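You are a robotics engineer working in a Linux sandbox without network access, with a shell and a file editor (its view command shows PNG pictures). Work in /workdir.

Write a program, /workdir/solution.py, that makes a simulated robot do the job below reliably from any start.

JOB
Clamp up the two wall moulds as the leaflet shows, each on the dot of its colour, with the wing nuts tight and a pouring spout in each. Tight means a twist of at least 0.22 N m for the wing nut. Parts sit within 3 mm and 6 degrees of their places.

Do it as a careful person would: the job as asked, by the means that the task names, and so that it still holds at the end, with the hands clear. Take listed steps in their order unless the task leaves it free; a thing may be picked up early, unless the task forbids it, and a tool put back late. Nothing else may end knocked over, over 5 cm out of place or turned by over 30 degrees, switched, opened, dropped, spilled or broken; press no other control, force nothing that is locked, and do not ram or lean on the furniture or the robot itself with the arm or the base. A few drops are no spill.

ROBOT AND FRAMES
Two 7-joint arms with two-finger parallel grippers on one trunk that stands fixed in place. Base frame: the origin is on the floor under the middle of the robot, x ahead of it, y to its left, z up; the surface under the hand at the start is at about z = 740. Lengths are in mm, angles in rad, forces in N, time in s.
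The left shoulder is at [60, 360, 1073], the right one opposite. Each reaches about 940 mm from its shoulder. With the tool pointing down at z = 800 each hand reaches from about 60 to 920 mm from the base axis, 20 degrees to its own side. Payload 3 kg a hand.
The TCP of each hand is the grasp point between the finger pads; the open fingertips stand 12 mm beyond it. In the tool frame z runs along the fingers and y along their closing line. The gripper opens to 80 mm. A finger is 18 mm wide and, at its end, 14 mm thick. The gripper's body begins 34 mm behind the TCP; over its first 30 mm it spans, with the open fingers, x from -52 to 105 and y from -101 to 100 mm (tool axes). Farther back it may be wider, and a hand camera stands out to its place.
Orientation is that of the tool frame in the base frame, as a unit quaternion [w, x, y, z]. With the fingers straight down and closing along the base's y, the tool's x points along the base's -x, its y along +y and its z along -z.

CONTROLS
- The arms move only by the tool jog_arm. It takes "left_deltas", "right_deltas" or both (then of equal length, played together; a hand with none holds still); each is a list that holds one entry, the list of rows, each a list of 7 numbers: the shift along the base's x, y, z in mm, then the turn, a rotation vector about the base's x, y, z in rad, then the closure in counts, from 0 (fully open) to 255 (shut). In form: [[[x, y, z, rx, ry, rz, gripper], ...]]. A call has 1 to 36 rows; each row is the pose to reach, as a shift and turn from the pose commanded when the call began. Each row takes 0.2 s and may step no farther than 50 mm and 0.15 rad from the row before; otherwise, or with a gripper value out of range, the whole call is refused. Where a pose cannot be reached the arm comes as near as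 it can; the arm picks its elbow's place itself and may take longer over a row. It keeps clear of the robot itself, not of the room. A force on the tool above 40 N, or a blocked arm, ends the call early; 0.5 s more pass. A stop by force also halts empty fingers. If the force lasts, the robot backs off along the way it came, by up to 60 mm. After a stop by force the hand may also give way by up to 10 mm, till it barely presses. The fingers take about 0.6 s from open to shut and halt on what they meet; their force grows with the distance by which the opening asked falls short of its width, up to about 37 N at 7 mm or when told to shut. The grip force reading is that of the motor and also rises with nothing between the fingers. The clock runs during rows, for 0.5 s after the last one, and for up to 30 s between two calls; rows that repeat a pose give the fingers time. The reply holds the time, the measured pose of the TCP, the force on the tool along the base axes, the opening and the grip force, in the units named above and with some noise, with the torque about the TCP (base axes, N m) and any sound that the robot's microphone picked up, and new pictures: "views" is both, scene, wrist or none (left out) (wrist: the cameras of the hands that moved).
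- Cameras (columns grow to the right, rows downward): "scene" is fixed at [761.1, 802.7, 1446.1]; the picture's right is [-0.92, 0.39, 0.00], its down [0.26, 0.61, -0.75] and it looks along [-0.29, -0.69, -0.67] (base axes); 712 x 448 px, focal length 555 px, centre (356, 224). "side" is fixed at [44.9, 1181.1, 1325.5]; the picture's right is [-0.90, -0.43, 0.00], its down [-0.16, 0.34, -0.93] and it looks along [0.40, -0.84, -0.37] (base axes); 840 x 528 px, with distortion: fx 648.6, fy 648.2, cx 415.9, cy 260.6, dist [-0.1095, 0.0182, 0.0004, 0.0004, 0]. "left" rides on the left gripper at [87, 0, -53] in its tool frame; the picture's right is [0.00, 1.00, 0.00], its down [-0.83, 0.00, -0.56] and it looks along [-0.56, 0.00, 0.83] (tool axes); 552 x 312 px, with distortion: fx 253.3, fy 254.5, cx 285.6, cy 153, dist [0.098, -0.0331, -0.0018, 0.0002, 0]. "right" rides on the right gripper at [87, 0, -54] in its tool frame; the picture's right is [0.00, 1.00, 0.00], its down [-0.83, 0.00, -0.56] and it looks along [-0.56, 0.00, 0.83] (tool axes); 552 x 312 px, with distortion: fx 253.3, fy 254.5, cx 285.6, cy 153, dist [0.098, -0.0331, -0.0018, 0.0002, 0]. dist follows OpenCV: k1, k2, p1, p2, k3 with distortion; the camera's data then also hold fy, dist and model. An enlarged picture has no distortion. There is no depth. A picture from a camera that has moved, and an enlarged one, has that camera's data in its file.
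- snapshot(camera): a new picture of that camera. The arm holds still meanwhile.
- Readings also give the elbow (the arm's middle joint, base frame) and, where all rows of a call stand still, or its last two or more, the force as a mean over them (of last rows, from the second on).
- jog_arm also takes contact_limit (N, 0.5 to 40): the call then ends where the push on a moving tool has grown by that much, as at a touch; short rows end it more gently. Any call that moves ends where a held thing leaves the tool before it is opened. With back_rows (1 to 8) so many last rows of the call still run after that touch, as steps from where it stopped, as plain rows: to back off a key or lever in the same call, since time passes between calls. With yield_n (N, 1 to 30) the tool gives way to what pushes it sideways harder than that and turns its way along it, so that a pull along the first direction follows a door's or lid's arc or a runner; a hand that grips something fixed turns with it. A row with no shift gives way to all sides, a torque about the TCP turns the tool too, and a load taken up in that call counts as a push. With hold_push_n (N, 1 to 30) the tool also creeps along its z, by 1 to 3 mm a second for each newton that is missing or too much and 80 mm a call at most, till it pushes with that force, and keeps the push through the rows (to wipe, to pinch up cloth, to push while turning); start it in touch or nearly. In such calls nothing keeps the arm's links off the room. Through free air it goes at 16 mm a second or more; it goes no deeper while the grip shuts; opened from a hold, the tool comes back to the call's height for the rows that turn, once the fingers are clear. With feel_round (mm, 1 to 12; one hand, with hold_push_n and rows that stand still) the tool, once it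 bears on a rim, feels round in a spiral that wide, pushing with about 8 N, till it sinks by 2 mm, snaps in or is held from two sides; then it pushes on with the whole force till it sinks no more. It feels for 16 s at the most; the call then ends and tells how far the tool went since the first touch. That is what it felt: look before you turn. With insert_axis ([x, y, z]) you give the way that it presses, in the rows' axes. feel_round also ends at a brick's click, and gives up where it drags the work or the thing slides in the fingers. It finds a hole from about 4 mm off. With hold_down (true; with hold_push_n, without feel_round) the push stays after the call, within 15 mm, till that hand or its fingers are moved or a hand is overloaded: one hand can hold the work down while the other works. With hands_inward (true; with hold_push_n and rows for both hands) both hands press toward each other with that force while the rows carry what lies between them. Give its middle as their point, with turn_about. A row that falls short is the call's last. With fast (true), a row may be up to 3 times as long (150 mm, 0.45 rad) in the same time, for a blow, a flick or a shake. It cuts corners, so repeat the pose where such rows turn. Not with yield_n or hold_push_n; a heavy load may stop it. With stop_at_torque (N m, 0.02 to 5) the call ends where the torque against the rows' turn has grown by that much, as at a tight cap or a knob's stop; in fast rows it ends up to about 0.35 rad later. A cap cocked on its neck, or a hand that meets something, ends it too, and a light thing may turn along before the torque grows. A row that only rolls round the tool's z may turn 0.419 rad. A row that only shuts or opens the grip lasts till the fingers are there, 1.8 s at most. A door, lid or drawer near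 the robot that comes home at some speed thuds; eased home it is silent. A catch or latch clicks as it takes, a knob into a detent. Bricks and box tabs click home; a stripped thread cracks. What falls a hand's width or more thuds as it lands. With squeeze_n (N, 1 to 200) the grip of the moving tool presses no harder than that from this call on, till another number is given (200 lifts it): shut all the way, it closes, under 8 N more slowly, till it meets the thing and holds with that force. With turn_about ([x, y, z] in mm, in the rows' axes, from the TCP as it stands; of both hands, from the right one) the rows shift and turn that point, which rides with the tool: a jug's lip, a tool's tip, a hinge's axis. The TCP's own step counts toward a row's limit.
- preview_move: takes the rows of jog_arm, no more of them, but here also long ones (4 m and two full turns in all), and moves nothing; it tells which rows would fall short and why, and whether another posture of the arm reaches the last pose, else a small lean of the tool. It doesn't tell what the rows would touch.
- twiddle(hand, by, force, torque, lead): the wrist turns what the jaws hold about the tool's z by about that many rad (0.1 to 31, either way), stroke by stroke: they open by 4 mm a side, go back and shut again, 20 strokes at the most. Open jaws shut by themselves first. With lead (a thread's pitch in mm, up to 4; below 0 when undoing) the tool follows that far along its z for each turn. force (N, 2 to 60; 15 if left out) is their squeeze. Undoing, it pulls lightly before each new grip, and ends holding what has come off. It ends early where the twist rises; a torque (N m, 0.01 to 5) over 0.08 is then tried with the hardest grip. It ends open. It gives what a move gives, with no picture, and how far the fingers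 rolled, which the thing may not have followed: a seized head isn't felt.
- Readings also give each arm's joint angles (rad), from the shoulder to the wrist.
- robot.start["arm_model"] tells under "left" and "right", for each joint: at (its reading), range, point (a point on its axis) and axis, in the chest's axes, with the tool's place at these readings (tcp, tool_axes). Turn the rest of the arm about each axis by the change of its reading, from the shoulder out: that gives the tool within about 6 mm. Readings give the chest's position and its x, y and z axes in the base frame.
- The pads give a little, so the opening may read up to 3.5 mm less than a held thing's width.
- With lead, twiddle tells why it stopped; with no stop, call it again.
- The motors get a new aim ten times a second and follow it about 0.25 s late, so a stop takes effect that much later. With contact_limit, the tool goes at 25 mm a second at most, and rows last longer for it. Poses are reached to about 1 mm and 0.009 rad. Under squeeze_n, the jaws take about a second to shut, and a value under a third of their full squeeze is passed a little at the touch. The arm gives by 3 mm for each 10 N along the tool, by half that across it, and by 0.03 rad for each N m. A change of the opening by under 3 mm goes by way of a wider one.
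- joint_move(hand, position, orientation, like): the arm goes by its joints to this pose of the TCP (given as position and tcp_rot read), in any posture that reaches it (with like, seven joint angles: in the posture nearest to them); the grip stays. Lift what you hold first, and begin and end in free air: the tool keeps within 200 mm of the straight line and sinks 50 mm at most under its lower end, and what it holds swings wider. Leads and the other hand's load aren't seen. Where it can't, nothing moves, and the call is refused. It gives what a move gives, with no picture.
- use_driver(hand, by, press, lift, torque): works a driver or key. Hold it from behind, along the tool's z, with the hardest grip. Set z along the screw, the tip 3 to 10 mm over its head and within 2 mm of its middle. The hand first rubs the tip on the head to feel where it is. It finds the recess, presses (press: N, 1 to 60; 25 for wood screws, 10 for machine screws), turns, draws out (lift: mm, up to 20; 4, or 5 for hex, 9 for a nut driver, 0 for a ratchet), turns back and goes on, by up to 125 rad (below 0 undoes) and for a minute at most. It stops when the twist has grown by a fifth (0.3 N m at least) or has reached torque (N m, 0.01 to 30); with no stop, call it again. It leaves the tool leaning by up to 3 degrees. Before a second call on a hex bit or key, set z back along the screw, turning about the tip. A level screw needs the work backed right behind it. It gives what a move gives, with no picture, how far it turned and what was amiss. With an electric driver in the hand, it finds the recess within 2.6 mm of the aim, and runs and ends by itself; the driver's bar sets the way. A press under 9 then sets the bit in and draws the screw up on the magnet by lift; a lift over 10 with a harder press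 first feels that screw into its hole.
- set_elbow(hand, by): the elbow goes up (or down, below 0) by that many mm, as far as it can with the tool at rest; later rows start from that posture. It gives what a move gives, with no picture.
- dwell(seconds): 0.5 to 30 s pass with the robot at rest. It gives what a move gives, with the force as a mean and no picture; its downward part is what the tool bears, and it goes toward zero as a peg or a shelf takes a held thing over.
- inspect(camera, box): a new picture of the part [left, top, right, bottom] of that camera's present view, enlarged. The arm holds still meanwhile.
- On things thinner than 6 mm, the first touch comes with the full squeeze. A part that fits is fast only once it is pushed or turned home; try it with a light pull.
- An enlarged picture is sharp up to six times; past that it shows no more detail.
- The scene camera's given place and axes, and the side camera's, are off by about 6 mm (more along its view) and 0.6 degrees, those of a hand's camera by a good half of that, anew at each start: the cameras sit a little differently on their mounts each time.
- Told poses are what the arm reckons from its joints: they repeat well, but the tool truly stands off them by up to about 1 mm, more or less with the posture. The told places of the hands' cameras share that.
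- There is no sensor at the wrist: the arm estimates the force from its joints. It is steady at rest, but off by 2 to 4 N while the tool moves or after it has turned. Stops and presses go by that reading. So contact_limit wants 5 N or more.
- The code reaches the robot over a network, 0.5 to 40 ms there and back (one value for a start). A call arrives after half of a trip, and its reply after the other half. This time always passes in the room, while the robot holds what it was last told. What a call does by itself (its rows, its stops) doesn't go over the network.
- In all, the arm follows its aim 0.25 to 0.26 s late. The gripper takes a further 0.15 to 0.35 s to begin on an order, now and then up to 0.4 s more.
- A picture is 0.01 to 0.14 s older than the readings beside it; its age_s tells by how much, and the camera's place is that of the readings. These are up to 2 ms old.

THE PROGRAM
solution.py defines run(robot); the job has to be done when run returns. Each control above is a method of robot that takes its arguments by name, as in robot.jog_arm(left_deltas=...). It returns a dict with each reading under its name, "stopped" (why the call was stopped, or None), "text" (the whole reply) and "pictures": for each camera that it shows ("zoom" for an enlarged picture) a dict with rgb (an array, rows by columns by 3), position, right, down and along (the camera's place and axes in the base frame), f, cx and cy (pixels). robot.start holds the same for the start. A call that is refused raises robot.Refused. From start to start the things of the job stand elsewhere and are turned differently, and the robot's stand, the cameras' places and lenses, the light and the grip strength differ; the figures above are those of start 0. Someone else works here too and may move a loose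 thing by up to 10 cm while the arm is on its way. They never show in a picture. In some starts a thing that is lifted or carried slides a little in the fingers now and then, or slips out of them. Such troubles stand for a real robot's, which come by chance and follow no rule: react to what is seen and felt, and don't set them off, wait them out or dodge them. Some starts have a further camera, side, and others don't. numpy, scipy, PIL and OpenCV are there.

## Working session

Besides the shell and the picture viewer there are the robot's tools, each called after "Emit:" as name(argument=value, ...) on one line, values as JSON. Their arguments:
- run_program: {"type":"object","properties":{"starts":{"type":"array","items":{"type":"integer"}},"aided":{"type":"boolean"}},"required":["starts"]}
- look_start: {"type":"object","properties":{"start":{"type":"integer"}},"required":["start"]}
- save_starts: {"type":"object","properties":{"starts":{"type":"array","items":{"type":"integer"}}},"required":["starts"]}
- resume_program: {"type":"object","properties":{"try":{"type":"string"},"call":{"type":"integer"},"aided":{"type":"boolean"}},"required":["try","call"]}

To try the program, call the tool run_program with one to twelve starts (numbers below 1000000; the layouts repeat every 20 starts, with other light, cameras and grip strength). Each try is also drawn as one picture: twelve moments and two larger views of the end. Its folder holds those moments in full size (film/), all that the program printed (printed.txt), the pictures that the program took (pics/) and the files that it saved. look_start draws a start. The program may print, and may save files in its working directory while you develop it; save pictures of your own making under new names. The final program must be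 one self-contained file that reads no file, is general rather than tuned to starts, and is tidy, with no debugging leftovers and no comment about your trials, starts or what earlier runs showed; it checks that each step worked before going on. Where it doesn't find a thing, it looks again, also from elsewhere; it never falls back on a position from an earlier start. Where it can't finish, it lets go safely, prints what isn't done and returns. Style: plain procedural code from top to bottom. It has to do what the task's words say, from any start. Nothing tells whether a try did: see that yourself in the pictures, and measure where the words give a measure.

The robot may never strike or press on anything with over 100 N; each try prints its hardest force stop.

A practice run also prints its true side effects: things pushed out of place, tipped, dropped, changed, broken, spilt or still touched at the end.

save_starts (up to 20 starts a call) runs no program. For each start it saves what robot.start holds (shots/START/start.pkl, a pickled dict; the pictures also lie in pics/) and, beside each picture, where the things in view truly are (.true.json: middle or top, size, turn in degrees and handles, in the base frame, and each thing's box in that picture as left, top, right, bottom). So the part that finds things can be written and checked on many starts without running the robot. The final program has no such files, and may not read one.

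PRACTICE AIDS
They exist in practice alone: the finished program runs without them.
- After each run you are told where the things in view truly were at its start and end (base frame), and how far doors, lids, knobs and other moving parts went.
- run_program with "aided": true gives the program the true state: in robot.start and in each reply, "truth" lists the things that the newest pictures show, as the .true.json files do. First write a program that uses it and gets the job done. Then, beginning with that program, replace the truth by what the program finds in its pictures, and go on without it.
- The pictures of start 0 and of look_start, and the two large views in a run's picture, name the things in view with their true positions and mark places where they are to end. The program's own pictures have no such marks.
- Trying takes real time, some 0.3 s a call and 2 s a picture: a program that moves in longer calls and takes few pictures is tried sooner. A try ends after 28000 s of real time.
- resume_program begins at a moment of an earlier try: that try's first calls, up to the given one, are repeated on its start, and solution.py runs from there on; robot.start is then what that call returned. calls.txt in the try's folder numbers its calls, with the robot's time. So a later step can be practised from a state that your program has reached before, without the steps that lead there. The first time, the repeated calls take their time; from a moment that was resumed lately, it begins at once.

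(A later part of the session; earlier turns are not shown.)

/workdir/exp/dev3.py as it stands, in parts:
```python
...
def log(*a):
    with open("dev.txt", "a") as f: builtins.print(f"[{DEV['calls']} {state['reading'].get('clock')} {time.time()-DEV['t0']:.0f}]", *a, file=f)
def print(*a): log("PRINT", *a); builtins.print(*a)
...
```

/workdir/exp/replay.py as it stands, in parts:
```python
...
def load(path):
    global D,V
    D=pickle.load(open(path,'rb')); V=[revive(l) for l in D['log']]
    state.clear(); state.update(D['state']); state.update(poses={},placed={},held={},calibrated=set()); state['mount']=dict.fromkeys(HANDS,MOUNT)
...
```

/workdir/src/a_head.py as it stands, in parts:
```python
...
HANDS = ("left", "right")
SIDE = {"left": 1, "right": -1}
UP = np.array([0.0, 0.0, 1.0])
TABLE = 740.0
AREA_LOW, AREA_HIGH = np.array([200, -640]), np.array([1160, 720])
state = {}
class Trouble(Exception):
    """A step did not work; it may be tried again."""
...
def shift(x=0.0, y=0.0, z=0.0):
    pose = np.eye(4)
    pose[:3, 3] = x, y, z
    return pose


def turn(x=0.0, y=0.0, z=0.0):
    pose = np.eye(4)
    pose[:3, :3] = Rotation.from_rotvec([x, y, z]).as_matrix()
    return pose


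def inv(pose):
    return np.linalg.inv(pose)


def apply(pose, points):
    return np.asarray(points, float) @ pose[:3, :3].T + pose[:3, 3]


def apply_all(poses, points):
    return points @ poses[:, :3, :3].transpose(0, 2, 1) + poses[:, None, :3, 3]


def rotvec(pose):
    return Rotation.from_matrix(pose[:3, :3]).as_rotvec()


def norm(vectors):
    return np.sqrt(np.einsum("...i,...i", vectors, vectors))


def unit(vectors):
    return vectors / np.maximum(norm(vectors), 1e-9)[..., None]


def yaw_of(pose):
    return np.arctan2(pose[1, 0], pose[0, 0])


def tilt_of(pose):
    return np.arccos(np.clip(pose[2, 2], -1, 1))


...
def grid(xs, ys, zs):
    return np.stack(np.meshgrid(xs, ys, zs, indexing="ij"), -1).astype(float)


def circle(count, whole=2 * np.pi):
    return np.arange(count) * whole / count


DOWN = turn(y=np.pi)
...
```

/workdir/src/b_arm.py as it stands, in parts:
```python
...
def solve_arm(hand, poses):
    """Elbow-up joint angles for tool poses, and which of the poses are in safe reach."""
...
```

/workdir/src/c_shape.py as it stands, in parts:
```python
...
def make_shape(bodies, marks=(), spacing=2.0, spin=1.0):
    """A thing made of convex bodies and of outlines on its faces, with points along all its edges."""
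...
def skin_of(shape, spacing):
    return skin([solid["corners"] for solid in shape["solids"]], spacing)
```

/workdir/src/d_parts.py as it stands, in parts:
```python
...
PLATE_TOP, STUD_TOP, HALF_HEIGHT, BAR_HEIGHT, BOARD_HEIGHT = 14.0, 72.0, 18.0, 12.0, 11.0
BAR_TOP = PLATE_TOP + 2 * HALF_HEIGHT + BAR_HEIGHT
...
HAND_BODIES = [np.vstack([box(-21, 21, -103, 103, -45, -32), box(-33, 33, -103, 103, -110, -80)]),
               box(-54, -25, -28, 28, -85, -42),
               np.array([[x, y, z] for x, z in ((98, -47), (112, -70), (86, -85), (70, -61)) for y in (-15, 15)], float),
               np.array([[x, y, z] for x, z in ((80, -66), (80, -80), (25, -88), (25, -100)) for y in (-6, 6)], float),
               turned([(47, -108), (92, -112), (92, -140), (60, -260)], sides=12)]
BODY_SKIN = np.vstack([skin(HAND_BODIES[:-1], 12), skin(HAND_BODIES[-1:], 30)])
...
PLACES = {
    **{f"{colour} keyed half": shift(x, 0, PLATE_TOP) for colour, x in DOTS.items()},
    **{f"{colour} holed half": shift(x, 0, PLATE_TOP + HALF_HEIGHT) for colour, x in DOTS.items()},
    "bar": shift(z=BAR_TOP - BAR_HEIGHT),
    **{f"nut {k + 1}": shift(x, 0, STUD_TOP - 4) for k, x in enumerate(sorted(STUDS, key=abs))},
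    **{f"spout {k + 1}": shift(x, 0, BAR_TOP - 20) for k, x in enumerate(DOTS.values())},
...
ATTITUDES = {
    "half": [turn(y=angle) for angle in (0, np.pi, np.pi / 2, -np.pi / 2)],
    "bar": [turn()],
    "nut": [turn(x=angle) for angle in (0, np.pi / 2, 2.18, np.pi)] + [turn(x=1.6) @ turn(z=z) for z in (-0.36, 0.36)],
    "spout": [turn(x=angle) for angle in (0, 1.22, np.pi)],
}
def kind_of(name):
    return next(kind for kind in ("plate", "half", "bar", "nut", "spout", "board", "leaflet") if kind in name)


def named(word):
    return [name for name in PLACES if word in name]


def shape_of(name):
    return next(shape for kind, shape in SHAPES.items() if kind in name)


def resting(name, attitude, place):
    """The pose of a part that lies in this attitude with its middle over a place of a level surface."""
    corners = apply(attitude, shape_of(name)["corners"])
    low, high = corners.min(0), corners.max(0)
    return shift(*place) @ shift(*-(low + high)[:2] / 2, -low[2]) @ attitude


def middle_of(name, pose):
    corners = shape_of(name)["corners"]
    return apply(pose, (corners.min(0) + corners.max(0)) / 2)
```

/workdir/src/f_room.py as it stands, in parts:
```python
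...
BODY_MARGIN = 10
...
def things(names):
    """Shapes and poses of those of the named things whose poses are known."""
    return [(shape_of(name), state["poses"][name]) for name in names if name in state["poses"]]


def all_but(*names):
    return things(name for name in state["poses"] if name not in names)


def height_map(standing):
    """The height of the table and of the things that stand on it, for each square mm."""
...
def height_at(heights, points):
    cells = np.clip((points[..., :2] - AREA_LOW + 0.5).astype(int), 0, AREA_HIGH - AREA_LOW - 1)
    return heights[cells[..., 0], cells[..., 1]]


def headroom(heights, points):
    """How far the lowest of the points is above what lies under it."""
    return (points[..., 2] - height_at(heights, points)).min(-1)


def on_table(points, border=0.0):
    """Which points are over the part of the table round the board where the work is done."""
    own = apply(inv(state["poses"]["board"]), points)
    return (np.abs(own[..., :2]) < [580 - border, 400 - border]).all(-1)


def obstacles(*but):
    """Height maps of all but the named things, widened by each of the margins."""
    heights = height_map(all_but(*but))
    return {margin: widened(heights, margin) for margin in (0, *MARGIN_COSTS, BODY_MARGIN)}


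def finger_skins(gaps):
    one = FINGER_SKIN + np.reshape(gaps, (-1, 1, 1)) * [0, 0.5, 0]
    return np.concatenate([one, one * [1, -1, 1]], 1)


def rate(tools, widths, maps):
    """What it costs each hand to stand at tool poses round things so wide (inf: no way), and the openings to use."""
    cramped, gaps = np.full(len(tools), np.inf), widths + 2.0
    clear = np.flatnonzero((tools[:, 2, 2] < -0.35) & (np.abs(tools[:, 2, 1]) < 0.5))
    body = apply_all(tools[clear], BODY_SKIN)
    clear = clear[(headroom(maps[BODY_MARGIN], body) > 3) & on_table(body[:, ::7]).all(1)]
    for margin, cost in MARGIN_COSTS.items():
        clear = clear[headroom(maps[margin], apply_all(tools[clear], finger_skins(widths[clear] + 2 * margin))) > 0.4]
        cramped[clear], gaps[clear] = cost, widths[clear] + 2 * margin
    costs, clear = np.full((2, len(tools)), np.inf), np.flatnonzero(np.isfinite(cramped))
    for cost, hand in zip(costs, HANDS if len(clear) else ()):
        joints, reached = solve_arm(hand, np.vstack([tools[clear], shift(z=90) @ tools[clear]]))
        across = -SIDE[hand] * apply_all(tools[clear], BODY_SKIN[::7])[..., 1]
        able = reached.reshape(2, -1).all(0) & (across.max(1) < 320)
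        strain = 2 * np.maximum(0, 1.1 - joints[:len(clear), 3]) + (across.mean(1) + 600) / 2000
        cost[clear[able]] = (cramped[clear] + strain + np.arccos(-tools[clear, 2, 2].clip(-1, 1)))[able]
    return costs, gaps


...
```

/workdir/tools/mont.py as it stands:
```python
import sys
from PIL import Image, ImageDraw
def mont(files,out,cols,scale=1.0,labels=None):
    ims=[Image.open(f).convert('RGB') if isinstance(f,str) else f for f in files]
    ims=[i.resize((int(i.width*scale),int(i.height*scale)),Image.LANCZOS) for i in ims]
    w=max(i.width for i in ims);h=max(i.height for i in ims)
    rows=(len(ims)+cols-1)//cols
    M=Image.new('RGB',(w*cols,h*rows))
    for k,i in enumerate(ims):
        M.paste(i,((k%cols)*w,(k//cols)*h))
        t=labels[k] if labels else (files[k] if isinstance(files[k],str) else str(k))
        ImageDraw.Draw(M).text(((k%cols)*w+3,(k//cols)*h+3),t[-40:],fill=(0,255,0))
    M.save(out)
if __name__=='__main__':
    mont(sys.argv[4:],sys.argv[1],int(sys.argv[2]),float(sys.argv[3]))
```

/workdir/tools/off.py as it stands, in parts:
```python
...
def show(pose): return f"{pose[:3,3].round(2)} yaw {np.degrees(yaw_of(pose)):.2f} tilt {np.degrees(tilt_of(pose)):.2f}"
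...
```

```bash
cd /workdir && cat > src/i_plan.py <<'EOF'


# ---------------------------------------------------------------- choosing grasps

def pinches(name, width, points, yaws, pads):
    """Grasps that pinch a part at one of its points with one spot of the pads, from any pitch that clears the hand."""
    hand, part = make_shape(HAND_BODIES, spacing=50), skin_of(shape_of(name), 8)
    grasps = []
    for (point, one), yaw, pitch, (pad, two) in itertools.product(points, yaws, circle(24), pads):
        tool = shift(*point) @ turn(z=yaw) @ turn(y=pitch) @ DOWN @ shift(-pad[0], 0, -pad[1])
        own = apply(inv(tool), part)
        if all((own @ solid["planes"][:, :3].T + solid["planes"][:, 3]).max(1).min() > 6 for solid in hand["solids"]):
            grasps.append((tool, width, one + two))
    return grasps


HUB_GRASP = 15.0
# For each kind of part: the tool's pose in the part's axes, the width between the pads and a cost.
GRASPS = {kind: tuple(map(np.array, zip(*grasps))) for kind, grasps in {
    "half": pinches("pink keyed half", 55.0, [((x, 0, 9), abs(x) / 30) for x in (0, -12, 12, -28, 28)], circle(2),
                    [((0, 5), 0), ((0, 10), 0.5), ((0, 14), 2)]),
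    "bar": pinches("bar", 50.0, [((x, 0, 6), abs(x) / 20) for x in (0, -20, 20, -40, 40)], circle(2),
                   [((0, 7.5), 0), ((0, 11), 1.5)]),
    "nut": pinches("nut", 16.0, [((0, 0, 6), 0)], circle(2), [((0, HUB_GRASP - 6), 0)])
    + pinches("nut", 36.0, [((0, 0, 13), 0)], circle(2) + np.pi / 2, [((0, 6), 0), ((0, 9), 0.3), ((6, 9), 0.6), ((-6, 9), 0.6)]),
    "spout": pinches("spout", 30.0, [((0, 0, 39), 0)], circle(12), [((0, 2), 0), ((0, 7), 0.5)]),
}.items()}
SWEEP = 1.9


def stud_tool(name, yaw, height):
    """The tool round a nut that is at this height on its stud; at yaw 0 the camera is on the robot's side."""
    plate = state["poses"]["plate"]
    return plate @ shift(PLACES[name][0, 3], 0, height + HUB_GRASP) @ turn(z=yaw - yaw_of(plate)) @ DOWN


def goals(name):
    """The poses on the plate that are all as good as the part's place."""
    if "nut" in name:
        yaws = circle(2) + np.pi / 2 - yaw_of(state["poses"]["plate"])
    else:
        yaws = circle(1 if "keyed" in name else 12 if "spout" in name else 2)
    return np.array([PLACES[name] @ turn(z=yaw) for yaw in yaws])


def grasp_costs(poses, grasps, maps):
    """Costs (by hand, pose and grasp) and openings (by pose and grasp) for a part at each of the poses."""
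    tools, widths, extra = grasps
    rated = [rate(pose @ tools, widths, maps) for pose in poses]
    return np.stack([costs for costs, _ in rated], 1) + extra, np.array([gaps for _, gaps in rated])


def goal_costs(name, grasps, maps):
    """The same for a part at its goals. A nut has to be held by its hub, from above, with room to turn it."""
    poses = state["poses"]["plate"] @ goals(name)
    costs, gaps = grasp_costs(poses, grasps, maps)
    if "nut" in name:
        sweep = np.array([stud_tool(name, yaw, BAR_TOP) for yaw in np.linspace(-SWEEP, SWEEP, 9)])
        costs += rate(sweep, np.full(len(sweep), 44.0), maps)[0].max(1)[:, None, None]
        off = inv(stud_tool(name, np.pi / 2, 0)) @ poses[:, None] @ grasps[0]
        costs[:, (off[..., 0, 0] < 0.8) | (off[..., 2, 2] < 0.975)] = np.inf
    return costs, gaps


def rests(name, maps):
    """Pairs of poses on free, level ground near the robot: where the part can be let go, and how it then lies."""
    attitudes, points = ATTITUDES[kind_of(name)], skin_of(shape_of(name), 8)
    pairs = [(attitude, attitude) for attitude in attitudes["spout" in name:]]
    if kind_of(name) in ("nut", "half"):
        pairs += [(turn(*unit(rotvec(attitudes[2])) * tilt), turn()) for tilt in (-0.5, -0.25, 0.25, 0.5)]
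    spots = grid(np.arange(420, 800, 20), np.arange(-440, 441, 20), 0).reshape(-1, 3)
    spots = spots[on_table(spots, 90)]
    spots[:, 2] = height_at(maps[0], spots)
    crowd = height_at(cv2.blur(maps[BODY_MARGIN], (120, 120)), spots) - spots[:, 2]
    spots = spots[np.argsort(norm(spots[:, :2] - [560, 0]) + 25 * crowd)]
    lowest, result = cv2.erode(maps[0], np.ones((21, 21))), []
    for (put, rest), yaw in itertools.product(pairs, circle(8)):
        under = apply(resting(name, turn(z=yaw) @ put, np.zeros(3)), points) + spots[:, None]
        free = spots[height_at(maps[BODY_MARGIN], under).max(1) < height_at(lowest, under).min(1) + 1]
        for spot in [*free[:1], *free[norm(free - free[:1]) > 150][:1]]:
            result.append([resting(name, turn(z=yaw) @ attitude, spot) for attitude in (put, rest)])
    return np.reshape(result, (-1, 2, 4, 4))


def plan(name):
    """Hand and grasp for a part, and the poses with their onward costs if it has to be put down to change the grasp."""
    maps, grasps = obstacles(name), GRASPS[kind_of(name)]
    here = grasp_costs([state["poses"][name]], grasps, maps)[0][:, 0]
    onward, stops = goal_costs(name, grasps, maps)[0].min(1), None
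    if np.isfinite(here).any() and (here + onward).min() > 9:
        pairs = rests(name, maps)
        put, take = (grasp_costs(pairs[:, k], grasps, maps)[0] for k in (0, 1))
        for _ in range(3):
            rest = (take + onward[:, None]).min((0, 2)) + 4 + 4 * norm((pairs[:, 0] - pairs[:, 1])[:, :3, 2])
            onward = np.minimum(onward, (put + rest[:, None]).min(1))
        stops = pairs[:, 0], rest
    hand, grasp = np.unravel_index((here + onward).argmin(), here.shape)
    return HANDS[hand], grasp, stops, here.min(), (here + onward).min()
EOF
cat > exp/plan1.py <<'EOF'
import time; t0=time.time()
exec(open('/workdir/tools/off.py').read())
print('import',time.time()-t0,{k:len(g[0]) for k,g in GRASPS.items()})
for s in sys.argv[1:]:
    D=pickle.load(open(glob.glob(f'runs/01[56]_start{s}/log.pkl')[0],'rb')); state.clear(); state.update(D['state'])
    out=[]
    for name in PLACES:
        t0=time.time()
        hand,g,stops,h,c=plan(name)
        gc=goal_costs(name,GRASPS[kind_of(name)],obstacles(name))[0].min()
        out.append(f"{''.join(w[0] for w in name.split())}:{hand[0]} {h:.1f}/{gc:.1f}/{c:.1f}{'*' if stops else ''}"+(f' ({time.time()-t0:.0f}s)' if time.time()-t0>2 else ''))
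        state['placed'][name]=PLACES[name]@shift(z=-6*('nut' in name)); state['poses'][name]=state['poses']['plate']@state['placed'][name]
    print(s,' '.join(out))
EOF
(python exp/plan1.py 0 1 2 3 4 5 > /tmp/o1 & python exp/plan1.py 6 7 8 9 10 11; wait; cat /tmp/o1)
```

```text
import 1.5541584491729736 {'half': 480, 'bar': 168, 'nut': 240, 'spout': 432}
6 pkh:l 1.0/0.3/1.9 bkh:r 0.2/0.3/0.5 phh:l 0.8/0.3/1.6 bhh:r 0.8/0.3/2.0 b:r 0.7/0.3/1.0 n1:l 0.5/inf/inf* (9s) n2:l 0.4/inf/inf* (8s) n3:l 0.5/inf/inf* (9s) s1:l 0.2/0.3/0.5 (2s) s2:r 0.2/0.3/0.6 (2s)
7 pkh:l inf/3.9/inf bkh:l 1.7/0.5/7.0 phh:l 0.1/1.8/2.9 bhh:r 0.2/0.5/5.3* (15s) b:l 0.3/0.8/3.1 n1:l inf/inf/inf n2:l 0.1/inf/inf* (9s) n3:l 0.2/inf/inf* (9s) s1:l 0.3/0.7/1.3 (2s) s2:l 0.2/0.4/1.5 (2s)
8 pkh:l 0.9/0.3/1.7 bkh:r 0.2/0.3/0.4 phh:l inf/0.3/inf bhh:r 0.9/0.3/1.9 b:r 2.3/0.3/4.6 n1:l inf/inf/inf n2:l inf/inf/inf n3:l 0.7/inf/inf* (9s) s1:l 0.2/0.3/0.4 (2s) s2:l 0.2/0.3/0.6 (2s)
9 pkh:l 0.1/0.2/0.4 bkh:l inf/0.3/inf phh:l 0.8/0.2/1.5 bhh:r 4.2/0.3/12.7* (20s) b:l 0.4/0.3/0.9 n1:l 0.2/inf/inf* (9s) n2:l 0.3/inf/inf* (9s) n3:l inf/inf/inf s1:l 0.1/0.2/0.3 (3s) s2:l 0.4/0.3/0.7 (2s)
10 pkh:l 0.7/0.4/1.6 bkh:r 0.2/0.4/0.6 phh:l 0.2/0.4/0.6 bhh:r 0.7/0.4/1.6 b:l 0.3/0.3/0.6 n1:l 0.3/inf/inf* (6s) n2:l 0.3/inf/inf* (6s) n3:l 0.6/inf/inf* (7s) s1:l 0.1/0.4/0.5 (2s) s2:l 0.3/0.3/0.6 (3s)
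11 pkh:l 0.2/0.3/0.5 bkh:r 0.7/0.3/1.4 phh:l 0.3/0.3/0.5 bhh:r 0.9/0.3/1.9 b:r 2.3/0.3/4.6 n1:l 0.2/inf/inf* (10s) n2:l 0.3/inf/inf* (9s) n3:l 0.2/inf/inf* (7s) s1:l 0.4/0.3/0.9 (2s) s2:l 0.1/0.3/0.5
import 1.5585856437683105 {'half': 480, 'bar': 168, 'nut': 240, 'spout': 432}
0 pkh:l 0.2/0.2/0.5 bkh:r 0.7/0.3/1.5 phh:l 0.2/0.2/0.4 bhh:r 0.3/0.3/0.6 b:l 0.7/0.3/1.0 n1:l 0.2/inf/inf* (9s) n2:l 0.2/inf/inf* (11s) n3:l inf/inf/inf s1:l 0.4/0.2/0.8 (2s) s2:l 0.3/0.3/0.6 (3s)
1 pkh:l 0.7/0.2/1.4 bkh:r 0.7/0.3/2.1 phh:l 1.1/0.2/5.1 bhh:l 1.8/0.3/2.9 b:l 1.5/0.3/2.8 n1:l 0.3/inf/inf* (8s) n2:l 0.4/inf/inf* (9s) n3:l 0.3/inf/inf* (8s) s1:l 0.4/0.2/0.9 (2s) s2:l 0.3/0.3/0.6 (2s)
2 pkh:l inf/0.3/inf bkh:l inf/0.2/inf phh:l 2.2/0.3/3.7 bhh:l 0.5/0.2/0.7 b:l 0.3/0.3/0.5 n1:l 0.3/inf/inf* (9s) n2:l 0.6/inf/inf* (8s) n3:l 0.4/inf/inf* (7s) s1:r 0.4/0.3/0.7 (3s) s2:l 0.1/0.2/0.3 (3s)
3 pkh:l 1.0/0.2/1.8 bkh:r 1.6/1.4/9.3* (19s) phh:l 0.7/0.2/1.4 bhh:l 0.5/1.3/2.3 b:l 2.2/0.5/4.5 n1:l 0.2/inf/inf* (10s) n2:l 0.3/inf/inf* (10s) n3:l 0.2/inf/inf* (9s) s1:l 0.1/0.2/0.4 (2s) s2:l 0.3/0.5/1.7 (2s)
4 pkh:r 1.0/0.3/1.8 bkh:r 1.1/0.2/5.2 phh:l 0.6/0.3/0.9 bhh:r 0.2/0.2/0.5 b:r 2.3/0.3/4.5 n1:l 0.4/inf/inf* (9s) n2:l 0.3/inf/inf* (8s) n3:l inf/inf/inf s1:l 0.1/0.3/0.4 (2s) s2:l 0.4/0.2/1.1 (2s)
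5 pkh:l 1.8/0.2/8.4* (16s) bkh:r 0.3/0.3/0.5 phh:l 0.3/0.2/0.5 bhh:r 0.7/0.3/1.5 b:r 1.4/0.3/2.7 n1:l 0.2/inf/inf* (8s) n2:l 0.7/inf/inf* (8s) n3:l inf/inf/inf s1:l 0.3/0.2/0.5 (3s) s2:l 0.2/0.3/0.5
```

```bash
cd /workdir && cat > exp/plan2.py <<'EOF'
exec(open('/workdir/tools/off.py').read())
ims=[]
def why(tools,widths,maps):
    o=(tools[:,2,2]<-.35)&(abs(tools[:,2,1])<.5); body=apply_all(tools,BODY_SKIN)
    b=(headroom(maps[BODY_MARGIN],body)>3)&o; t=on_table(body[:,::7]).all(1)&o
    f=(headroom(maps[1],apply_all(tools,finger_skins(widths+2)))>.4)&o
    r=(solve_arm('left',tools)[1]|solve_arm('right',tools)[1])&o
    return f"orient {o.sum()} body {b.sum()} table {t.sum()} finger {f.sum()} reach {r.sum()} b&f {(b&f).sum()} b&r {(b&r).sum()} f&r {(f&r).sum()} all {(b&f&r).sum()} best body room {headroom(maps[BODY_MARGIN],body)[f&r].max() if (f&r).any() else None} {headroom(maps[2],body)[f&r].max() if (f&r).any() else None}"
for a in sys.argv[1:]:
    s,n=a.split(':')
    D=pickle.load(open(glob.glob(f'runs/01[56]_start{s}/log.pkl')[0],'rb')); state.clear(); state.update(D['state'])
    for name in PLACES:
        if ''.join(w[0] for w in name.split())==n:
            maps=obstacles(name); G=GRASPS[kind_of(name)]; P=state['poses'][name]
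            print(a,show(P),why(P@G[0],G[1],maps))
            H=height_map(all_but()); c=(P[:2,3]-AREA_LOW).astype(int)
            w=np.pad(H,200,mode='edge')[c[0]+60:c[0]+340,c[1]+60:c[1]+340][::-1,::-1]
            ims.append(Image.fromarray(cv2.applyColorMap((np.sqrt((w-740).clip(0,150)/150)*255).astype(np.uint8),cv2.COLORMAP_TURBO)[...,::-1]))
        state['placed'][name]=PLACES[name]@shift(z=-6*('nut' in name)); state['poses'][name]=state['poses']['plate']@state['placed'][name]
mont(ims,'view/a.png',6,1,sys.argv[1:])
EOF
python exp/plan2.py 0:n3 2:pkh 2:bkh 4:n3 5:n3 7:pkh 7:n1 8:phh 8:n1 8:n2 9:bkh 9:n3 9:bhh 5:pkh 8:b 1:phh 4:bkh
```

```text
0:n3 [ 791.19 -111.84  750.36] yaw 125.66 tilt 0.88 orient 90 body 0 table 90 finger 66 reach 32 b&f 0 b&r 0 f&r 20 all 0 best body room -8.662043436088311 -8.640314920463311
2:pkh [814.71 359.56 747.25] yaw -91.57 tilt 17.46 orient 204 body 51 table 204 finger 38 reach 0 b&f 10 b&r 0 f&r 0 all 0 best body room None None
2:bkh [ 631.   -269.36  738.72] yaw 5.33 tilt 0.24 orient 204 body 140 table 204 finger 0 reach 131 b&f 0 b&r 87 f&r 0 all 0 best body room None None
4:n3 [ 498.23 -308.79  748.56] yaw -99.64 tilt 93.01 orient 72 body 24 table 56 finger 0 reach 55 b&f 0 b&r 8 f&r 0 all 0 best body room None None
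5:n3 [486.29 -60.29 739.07] yaw 132.07 tilt 1.02 orient 90 body 50 table 90 finger 0 reach 70 b&f 0 b&r 40 f&r 0 all 0 best body room None None
7:pkh [879.84 303.45 750.3 ] yaw -80.41 tilt 0.39 orient 204 body 101 table 204 finger 132 reach 0 b&f 76 b&r 0 f&r 0 all 0 best body room None None
7:n1 [702.96 -24.87 750.78] yaw 153.44 tilt 0.40 orient 90 body 6 table 90 finger 0 reach 82 b&f 0 b&r 6 f&r 0 all 0 best body room None None
8:phh [480.58 212.88 744.91] yaw 89.52 tilt 12.35 orient 204 body 150 table 204 finger 0 reach 204 b&f 0 b&r 150 f&r 0 all 0 best body room None None
8:n1 [ 747.61 -348.9   740.71] yaw 132.13 tilt 1.16 orient 90 body 54 table 90 finger 0 reach 52 b&f 0 b&r 37 f&r 0 all 0 best body room None None
8:n2 [774.09 -63.34 749.92] yaw 53.59 tilt 0.89 orient 90 body 0 table 90 finger 38 reach 40 b&f 0 b&r 0 f&r 15 all 0 best body room -10.610328169176114 -10.595557661363614
9:bkh [ 849.81 -180.6   750.33] yaw 100.75 tilt 0.33 orient 204 body 88 table 204 finger 132 reach 0 b&f 65 b&r 0 f&r 0 all 0 best body room None None
9:n3 [831.51 -38.5  752.41] yaw 5.87 tilt 0.30 orient 90 body 0 table 90 finger 74 reach 7 b&f 0 b&r 0 f&r 2 all 0 best body room -19.28511093065913 -19.24696395800288
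9:bhh [ 567.08 -265.75  738.89] yaw 166.55 tilt 0.05 orient 204 body 141 table 196 finger 5 reach 204 b&f 4 b&r 141 f&r 5 all 4 best body room 39.77895089560184 41.323296176672784
5:pkh [786.23 349.32 750.42] yaw 143.40 tilt 1.64 orient 204 body 17 table 204 finger 96 reach 99 b&f 17 b&r 12 f&r 47 all 12 best body room 23.63051858242659 23.63051858242659
8:b [589.81  -4.27 762.74] yaw 90.09 tilt 0.08 orient 84 body 12 table 84 finger 84 reach 84 b&f 12 b&r 12 f&r 84 all 12 best body room 10.686464093674886 10.712598373008632
1:phh [488.64 153.15 746.53] yaw -93.00 tilt 13.87 orient 204 body 103 table 204 finger 66 reach 204 b&f 50 b&r 103 f&r 66 all 50 best body room 35.30900221474201 35.30900221474201
4:bkh [ 693.8  -274.99  751.  ] yaw 15.21 tilt 0.50 orient 204 body 53 table 204 finger 137 reach 91 b&f 39 b&r 8 f&r 72 all 8 best body room 31.430950809385422 41.08272660524028
```

View /workdir/view/a.png

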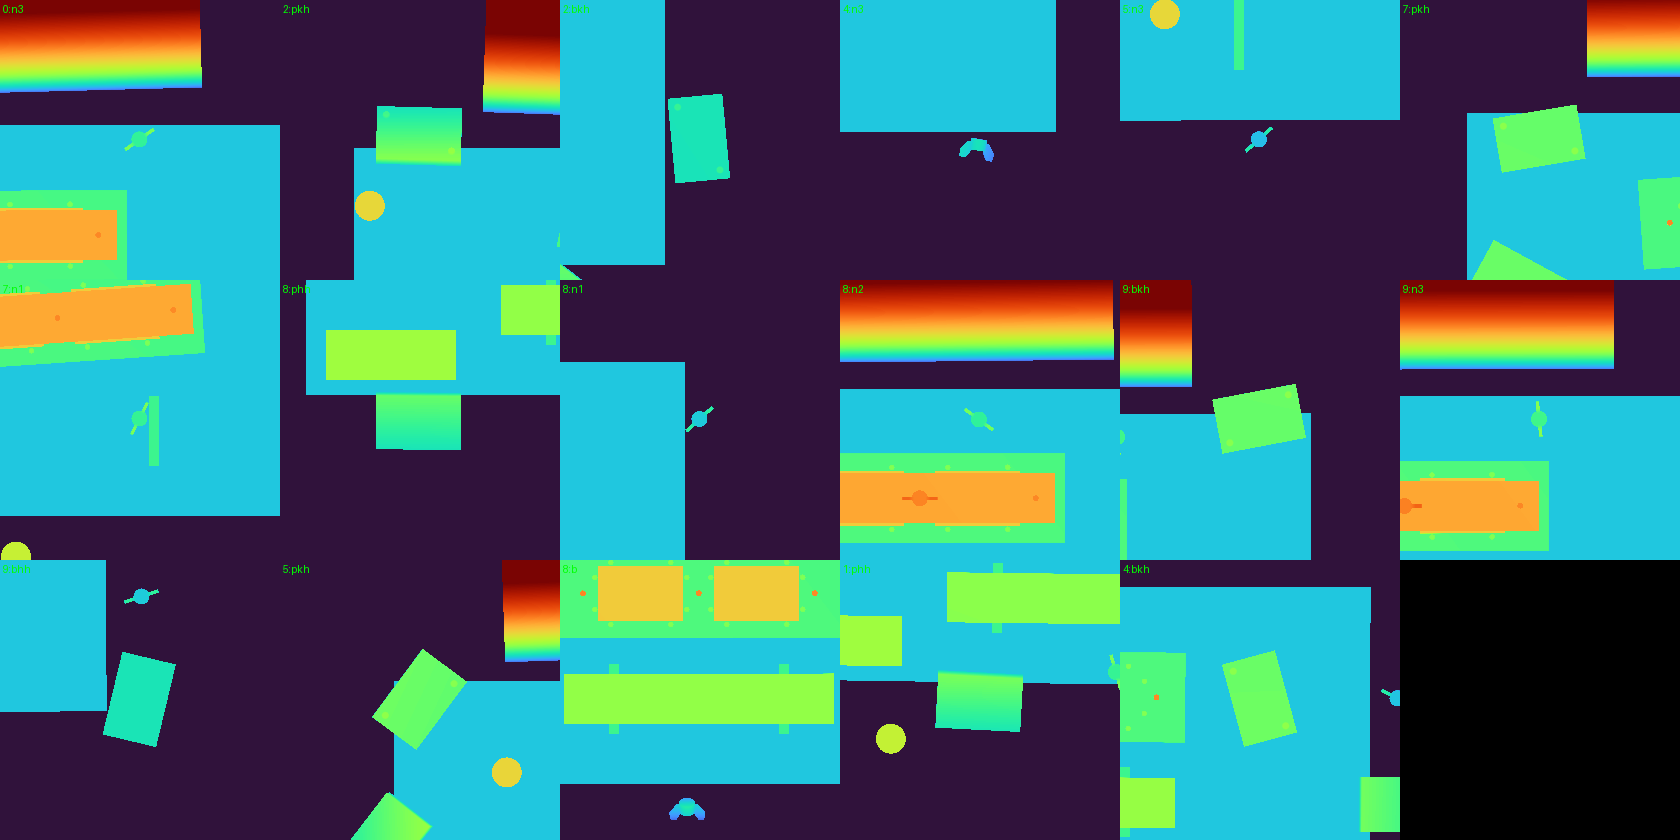

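```bash
cd /workdir && python - <<'EOF'
exec(open('/workdir/tools/off.py').read())
for s in (0,1,3,7,10):
    D=pickle.load(open(f'runs/015_start{s}/log.pkl','rb')); state.clear(); state.update(D['state'])
    if s==0: print(state['arms']['left']['limits'].T)
    for n in list(PLACES)[:5]: state['poses'][n]=state['poses']['plate']@PLACES[n]
    maps=obstacles()
    for name in named('nut'):
        sweep=np.array([stud_tool(name,y,BAR_TOP) for y in np.arange(-3,3.1,.25)])
        c=rate(sweep,np.full(len(sweep),44.),maps)[0]
        print(s,name,sweep[0,:3,3].round(),[''.join('#' if x else '.' for x in np.isfinite(r)) for r in c],''.join('#' if x else '.' for x in headroom(maps[10],apply_all(sweep,BODY_SKIN))>3))
EOF
```

```text
[[-2.712 -1.578 -2.712  0.74  -2.712  0.25  -3.498]
 [ 2.712  1.578  2.712  2.887  2.712  2.974  1.927]]
0 nut 1 [695.  45. 828.] ['##################....###', '####...##################'] #########################
0 nut 2 [694. 161. 828.] ['###################...###', '.........................'] #########################
0 nut 3 [696. -71. 827.] ['##################...####', '###...###################'] #########################
1 nut 1 [745.  99. 827.] ['###################...###', '.........................'] #########################
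1 nut 2 [742. 215. 828.] ['###################....##', '.........................'] #########################
1 nut 3 [748. -17. 827.] ['##################....###', '###....##################'] #########################
3 nut 1 [794.  96. 828.] ['###################...###', '.........................'] #########################
3 nut 2 [794. 212. 828.] ['###################....##', '.........................'] #########################
3 nut 3 [794. -20. 827.] ['.........................', '.........................'] #########################
7 nut 1 [804.  57. 828.] ['.........................', '.........................'] #########################
7 nut 2 [812. -59. 827.] ['.........................', '.........................'] #########################
7 nut 3 [796. 173. 828.] ['###################....##', '.........................'] #########################
10 nut 1 [461.  75. 823.] ['#################....####', '#####....################'] #########################
10 nut 2 [433. -38. 820.] ['################....#####', '#####...#################'] #########################
10 nut 3 [490. 187. 826.] ['##################....###', '#####....################'] #########################
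```

```bash
cd /workdir && cat > src/i_plan.py <<'EOF'


# ---------------------------------------------------------------- choosing grasps

def pinches(name, width, points, yaws, pads):
    """Grasps that pinch a part at one of its points with one spot (x, z) of the pads, from any pitch that is possible.

    Points and spots come with a cost."""
    hand, part = make_shape(HAND_BODIES, spacing=50), skin_of(shape_of(name), 1.2 if width < 40 else 4)
    grasps = []
    for (*point, one), yaw, pitch, (x, z, two) in itertools.product(points, yaws, circle(24), pads):
        tool = shift(*point) @ turn(z=yaw) @ turn(y=pitch) @ DOWN @ shift(-x, 0, -z)
        own = apply(inv(tool), part)
        gripped = np.r_[0, own[(np.abs(own[:, 0]) < 8.8) & (np.abs(own[:, 2] - 2.3) < 9.3), 1]]
        if max(abs(gripped.max() - width / 2), abs(gripped.min() + width / 2)) < 0.8 and all(
                (own[::9] @ solid["planes"][:, :3].T + solid["planes"][:, 3]).max(1).min() > 6 for solid in hand["solids"]):
            grasps.append((tool, width, one + two))
    return grasps


HUB_GRASP, SWEEP, NUT_GAP = 15.0, 1.9, 48.0
ACROSS = circle(2) + np.pi / 2
TIP_PADS = [(0, 4, 0), (0, 6.5, 0.2), (0, 9, 0.5), *((a * x, z, z / 12) for a in (-1, 1) for x, z in ((4, 4), (4, 6), (6, 9)))]
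# For each kind of part: the tool's poses in the part's axes, the widths between the pads and the costs.
GRASPS = {kind: tuple(map(np.array, zip(*grasps))) for kind, grasps in {
    "half": pinches("pink keyed half", 55.0, [(x, 0, 9, abs(x) / 30) for x in (0, -12, 12, -28, 28)], circle(2),
                    [(0, 5, 0), (0, 10, 0.5), (0, 13, 1.5), (0, 15.5, 3)]),
    "bar": pinches("bar", 50.0, [(x, 0, 6, abs(x) / 20) for x in (0, -20, 20, -40, 40)], circle(2),
                   [(0, 7.5, 0), (0, 11, 1.5)]),
    "nut": pinches("nut", 16.0, [(0, 0, 6, 0)], circle(2), [(0, HUB_GRASP - 6, 0)])
    + pinches("nut", 3.4, [(x, 0, 16, 0.5) for x in (-14, 14)], circle(2), [(0, 9, 0), (0, 10.5, 1)])
    + pinches("nut", 36.0, [(0, 0, 13, 0)], ACROSS, TIP_PADS)
    + pinches("nut", 35.0, [(0, 0, 13, 1)], [*ACROSS - 0.36, *ACROSS + 0.36], TIP_PADS),
    "spout": pinches("spout", 30.0, [(0, 0, 39, 0)], circle(12), [(0, 2, 0), (0, 7, 0.5)]),
}.items()}


def stud_tool(hand, plate, name, angle, height=BAR_TOP):
    """The tool round a nut at this height on its stud, turned by an angle from the middle of the wrist's range."""
    yaw = angle - SIDE[hand] * np.pi / 2 - yaw_of(plate)
    return plate @ shift(PLACES[name][0, 3], 0, height + HUB_GRASP) @ turn(z=yaw) @ DOWN


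def sweep_costs(plates, name, maps):
    """What it costs each hand to turn a nut, for each pose of the plate."""
    costs = []
    for k, hand in enumerate(HANDS):
        tools = np.array([stud_tool(hand, plate, name, angle) for plate in plates for angle in np.linspace(-SWEEP, SWEEP, 9)])
        costs.append(rate(tools, np.full(len(tools), NUT_GAP), maps)[0][k].reshape(len(plates), -1).max(1))
    return np.array(costs)


def goals(name):
    """The poses on the plate that are all as good as the part's place. A nut is set on so that half a turn can follow."""
    if "nut" in name:
        yaws = circle(2) - yaw_of(state["poses"]["plate"])
    else:
        yaws = circle(1 if "keyed" in name else 12 if "spout" in name else 2)
    return np.array([PLACES[name] @ turn(z=yaw) for yaw in yaws])


def grasp_costs(poses, grasps, maps):
    """Costs (by hand, pose and grasp) and openings (by pose and grasp) for a part at each of the poses."""
    tools, widths, extra = grasps
    rated = [rate((poses[k:k + 20, None] @ tools).reshape(-1, 4, 4), np.tile(widths, len(poses[k:k + 20])), maps)
             for k in range(0, len(poses), 20)]
    costs, gaps = (np.hstack(parts) for parts in zip(*rated))
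    return costs.reshape(2, len(poses), -1) + extra, gaps.reshape(len(poses), -1)


def goal_costs(name, grasps, maps):
    """The same for a part at its goals. A nut has to be held by its hub, from above, with room to turn it."""
    plate = state["poses"]["plate"]
    costs, gaps = grasp_costs(plate @ goals(name), grasps, maps)
    if "nut" in name:
        for cost, hand, sweep in zip(costs, HANDS, sweep_costs([plate], name, maps)):
            off = inv(stud_tool(hand, plate, name, np.pi / 2, PLACES[name][2, 3])) @ plate @ goals(name)[:, None] @ grasps[0]
            cost += np.where((off[..., 0, 0] > 0.8) & (off[..., 2, 2] > 0.975) & (norm(off[..., :2, 3]) < 7), sweep, np.inf)
    return costs, gaps


def rests(name, maps):
    """Pairs of poses on free, level ground near the robot: where the part can be let go, and how it then lies."""
    attitudes, points = ATTITUDES[kind_of(name)], skin_of(shape_of(name), 8)
    pairs = [(attitude, attitude) for attitude in attitudes["spout" in name:3 if "nut" in name else 4]]
    if kind_of(name) in ("nut", "half"):
        pairs += [(turn(*unit(rotvec(attitudes[2])) * tilt), turn()) for tilt in (-0.52, -0.26, 0.26, 0.52)]
    spots = grid(np.arange(400, 800, 20), np.arange(-440, 441, 20), 0).reshape(-1, 3)
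    spots = spots[on_table(spots, 90)]
    spots[:, 2] = height_at(maps[0], spots)
    crowd = height_at(cv2.blur(maps[BODY_MARGIN], (120, 120)), spots) - spots[:, 2]
    spots = spots[np.argsort(norm(spots[:, :2] - [560, 0]) + 25 * np.abs(crowd))]
    spots, lowest, result = spots[spots[:, 2] < TABLE + BOARD_HEIGHT + 2], cv2.erode(maps[0], np.ones((21, 21))), []
    for (put, rest), yaw in itertools.product(pairs, circle(8)):
        under = apply(resting(name, turn(z=yaw) @ put, np.zeros(3)), points) + spots[:, None]
        free = spots[height_at(maps[BODY_MARGIN], under).max(1) < height_at(lowest, under).min(1) + 1]
        for spot in [*free[:1], *free[norm(free - free[:1]) > 150][:1]]:
            result.append([resting(name, turn(z=yaw) @ attitude, spot) for attitude in (put, rest)])
    if not result:
        raise Trouble(f"there is no room to put the {name} down")
    return np.array(result)


def plan(name, direct=True):
    """Hand, grasp and stops for a part, or None if there is no way.

    Stops are the poses, with their onward costs, at which it may be put down if it cannot go to its place at once."""
    maps, grasps = obstacles(name), GRASPS[kind_of(name)]
    here = grasp_costs(state["poses"][name][None], grasps, maps)[0][:, 0]
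    onward, stops = goal_costs(name, grasps, maps)[0].min(1), None
    if np.isfinite(here).any() and np.isfinite(onward).any() and (not direct or (here + onward).min() > here.min() + 8):
        pairs = rests(name, maps)
        put, take = (grasp_costs(pairs[:, k], grasps, maps)[0] for k in (0, 1))
        for _ in range(3):
            rest = (take + onward[:, None]).min((0, 2)) + 4 + 4 * norm((pairs[:, 0] - pairs[:, 1])[:, :3, 2])
            by_stop = (put + rest[:, None]).min(1)
            onward = np.minimum(onward, by_stop)
        if not direct or (here + by_stop).min() <= (here + onward).min():
            onward, stops = by_stop, (pairs[:, 0], rest)
    hand, grasp = np.unravel_index((here + onward).argmin(), here.shape)
    return (HANDS[hand], grasp, stops) if np.isfinite(here + onward).any() else None


def graspable(name, maps):
    return np.isfinite(grasp_costs(state["poses"][name][None], GRASPS[kind_of(name)], maps)[0]).any()


def slides(name, maps):
    """Poses on level ground to which a thing can be slid in a straight line."""
    pose = levelled(name, state["poses"][name])
    points, lowest = apply(pose, skin_of(shape_of(name), 5)), cv2.erode(maps[0], np.ones((3, 3)))
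    poses = []
    for angle in circle(24):
        offsets = np.outer(np.arange(0, 160, 5), turn(z=angle)[:3, 0])
        ground = height_at(lowest, points + offsets[:, None])
        blocked = np.cumsum(np.diff(ground.max(1)) > 2)
        poses += [shift(*offsets[k]) @ shift(z=ground[k].max() - points[:, 2].min()) @ pose
                  for k in (3, 4, 6, 9, 13, 18, 24, 30) if not blocked[k] and np.ptp(ground[k]) < 2]
    if not poses:
        raise Trouble(f"the {name} is hemmed in")
    return np.array(poses)
EOF
python - <<'EOF'
p='/workdir/src/f_room.py'; s=open(p).read()
s=s.replace('''def obstacles(*but):
    """Height maps of all but the named things, widened by each of the margins."""
    heights = height_map(all_but(*but))
''','''def obstacles(*but, more=()):
    """Height maps of all but the named things, widened by each of the margins."""
    heights = height_map([*all_but(*but), *more])
''')
s=s.replace('''def finger_skins(''','''def levelled(name, pose):
    """The pose tipped about the thing's middle into the nearest way in which it can lie on level ground."""
    up = max((pose[:3, :3] @ attitude[2, :3] for attitude in ATTITUDES[kind_of(name)]), key=lambda up: up[2])
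    middle = shift(*middle_of(name, pose))
    return middle @ turn(*unit(np.cross(up, UP)) * np.arccos(min(up[2], 1))) @ inv(middle) @ pose


def settled(name, pose):
    """A measured pose, rid of the small errors that would have the part hover over the ground or sink into it."""
    ground, points = cv2.erode(height_map(things(["board"])), np.ones((5, 5))), skin_of(shape_of(name), 4)
    if norm(apply(levelled(name, pose), points) - apply(pose, points)).max() < 1.6:
        pose = levelled(name, pose)
    error = headroom(ground, apply(pose, points))
    return shift(z=-error) @ pose if abs(error) < 3.5 else pose


def way_out(tools):
    """The direction along the pads that is nearest to straight up."""
    return unit(UP - tools[..., 2, 1, None] * tools[..., :3, 1])


def finger_skins(''')
s=s.replace('''        clear = clear[headroom(maps[margin], apply_all(tools[clear], finger_skins(widths[clear] + 2 * margin))) > 0.4]
''','''        fingers = apply_all(tools[clear], finger_skins(widths[clear] + 2 * margin))
        fingers = np.hstack([fingers, fingers + 12 * way_out(tools[clear])[:, None]])
        clear = clear[headroom(maps[margin], fingers) > -0.5]
''')
open(p,'w').write(s)
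p='/workdir/src/d_parts.py'; s=open(p).read()
s=s.replace('''    "bar": [turn()],''','''    "bar": [turn()],
    "plate": [turn()],''')
open(p,'w').write(s)
EOF
cat > exp/plan1.py <<'EOF'
import time; t0=time.time()
exec(open('/workdir/tools/off.py').read())
print('import',time.time()-t0,{k:len(g[0]) for k,g in GRASPS.items()})
for s in sys.argv[1:]:
    D=pickle.load(open(glob.glob(f'runs/01[56]_start{s}/log.pkl')[0],'rb')); state.clear(); state.update(D['state'])
    out=[]
    for name in PLACES: state['poses'][name]=settled(name,state['poses'][name])
    early={n:graspable(n,obstacles(n)) for n in PLACES}
    for name in PLACES:
        t0=time.time(); r=plan(name); tag=''.join(w[0] for w in name.split()); G=GRASPS[kind_of(name)]
        if r is None: out.append(f"{tag}:NONE(now {graspable(name,obstacles(name))} early {early[name]})")
        elif r[2]: 
            T=state['poses'][name]@G[0][r[1]]
            out.append(f"{tag}:{r[0][0]}* w{G[1][r[1]]:.0f} tilt {180-np.degrees(tilt_of(T)):.0f} ({time.time()-t0:.0f}s)")
        state['placed'][name]=PLACES[name]@shift(z=-6*('nut' in name)); state['poses'][name]=state['poses']['plate']@state['placed'][name]
    print(s,' '.join(out))
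EOF
(python exp/plan1.py 0 1 2 3 4 5 > /tmp/o1 & python exp/plan1.py 6 7 8 9 10 11; wait; cat /tmp/o1)
```

```text
import 2.0518641471862793 {'half': 664, 'bar': 168, 'nut': 1220, 'spout': 432}
6 n1:r* w36 tilt 0 (38s) n2:r* w36 tilt 0 (34s) n3:r* w36 tilt 5 (36s)
7 pkh:NONE(now False early False) bhh:r* w55 tilt 0 (26s) n1:NONE(now True early True) n2:NONE(now True early True)
8 phh:NONE(now False early False) n1:r* w3 tilt 0 (29s) n2:NONE(now False early True) n3:r* w36 tilt 5 (30s)
9 bkh:NONE(now False early False) n1:r* w16 tilt 0 (32s) n3:NONE(now False early True)
10 n2:r* w36 tilt 0 (23s) n3:r* w36 tilt 15 (21s)
11 
import 2.085040807723999 {'half': 664, 'bar': 168, 'nut': 1220, 'spout': 432}
0 n1:r* w36 tilt 0 (37s) n3:r* w35 tilt 0 (31s)
1 n2:r* w16 tilt 15 (36s) n3:r* w36 tilt 0 (34s)
2 pkh:NONE(now False early False) bkh:r* w55 tilt 0 (34s) n3:r* w16 tilt 0 (27s)
3 bkh:r* w55 tilt 30 (32s) n1:r* w16 tilt 0 (30s) n2:r* w16 tilt 0 (30s) n3:NONE(now True early True)
4 n3:NONE(now True early True)
5 pkh:l* w55 tilt 0 (28s) n2:r* w36 tilt 0 (24s) n3:r* w3 tilt 0 (26s)
```

```bash
cd /workdir && cat > exp/plan3.py <<'EOF'
exec(open('/workdir/tools/off.py').read())
D=pickle.load(open('runs/015_start4/log.pkl','rb')); state.clear(); state.update(D['state'])
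name='nut 3'; print(state['poses'][name]); state['poses'][name]=settled(name,state['poses'][name]); print(state['poses'][name])
maps=obstacles(*PLACES); G=GRASPS['nut']
def rep(P):
    c=grasp_costs(P[None],G,maps)[0][:,0].min(0); ok=np.isfinite(c)
    for w in set(G[1]):
        k=ok&(G[1]==w)
        if k.any() and w>30: print('    w',w,sorted({int(round(np.degrees(np.arctan2(-g[1,2],-g[2,2])))) for g in G[0][k]}))
rep(state['poses'][name])
for a in ATTITUDES['nut']+[turn(x=.26),turn(x=.52)]:
    print(np.degrees(rotvec(a)).round()); rep(resting(name,turn(z=np.pi/2)@a,(620,-240,751)))
EOF
python exp/plan3.py
```

```text
[[  -0.159   -0.106   -0.982  498.234]
 [  -0.938   -0.295    0.184 -308.789]
 [  -0.309    0.95    -0.052  748.555]
 [   0.       0.       0.       1.   ]]
[[  -0.164   -0.092   -0.982  498.24 ]
 [  -0.921   -0.341    0.186 -308.809]
 [  -0.352    0.935   -0.029  748.288]
 [   0.       0.       0.       1.   ]]
    w 35.0 [106, 122]
[0. 0. 0.]
    w 35.0 [-14, 0, 28, 43]
    w 36.0 [-30, -15, 0]
[90.  0.  0.]
    w 36.0 [75, 90]
[125.   0.   0.]
    w 36.0 [105, 120]
[180.   0.   0.]
    w 35.0 [-180, 166, 180]
    w 36.0 [-180, 165, 180]
[ 91.  16. -16.]
    w 35.0 [74, 90]
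[ 91. -16.  16.]
    w 35.0 [74, 90]
[15.  0.  0.]
    w 35.0 [-14, 0, 14, 28, 43, 58]
    w 36.0 [-15, 0, 15]
[30.  0.  0.]
    w 35.0 [0, 14, 28, 43, 58, 74]
    w 36.0 [15, 30]
```

```bash
cd /workdir && cat >> exp/plan3.py <<'EOF'
print()
T=np.array([shift(500,-150,740+19)@turn(z=y)@turn(y=np.radians(p))@DOWN for y in (0,np.pi/2,np.pi) for p in range(-60,61,15)])
body=apply_all(T,BODY_SKIN)
print((body[...,2].min(1)-740).round().reshape(3,-1)[0]); print(on_table(body).all(1).reshape(3,-1)*1); print(solve_arm('right',T)[1].reshape(3,-1)*1)
k=G[1]==36; print(sorted({int(round(np.degrees(np.arctan2(-g[1,2],-g[2,2])))) for g in G[0][k]}))
EOF
python exp/plan3.py | tail -9
```

```text
[-43. -17.  11.  39.  51.  44.  28.  11.  -7.]
[[0 1 1 1 1 1 1 1 1]
 [1 1 1 1 1 1 1 1 1]
 [1 1 1 1 1 1 1 1 0]]
[[1 1 0 0 1 1 1 1 1]
 [1 1 1 1 1 1 1 1 1]
 [1 1 1 1 1 0 0 1 1]]
[-180, -165, -150, -135, -120, -105, -90, -75, -60, -45, -30, -15, 0, 15, 30, 45, 60, 75, 90, 105, 120, 135, 150, 165, 180]
```

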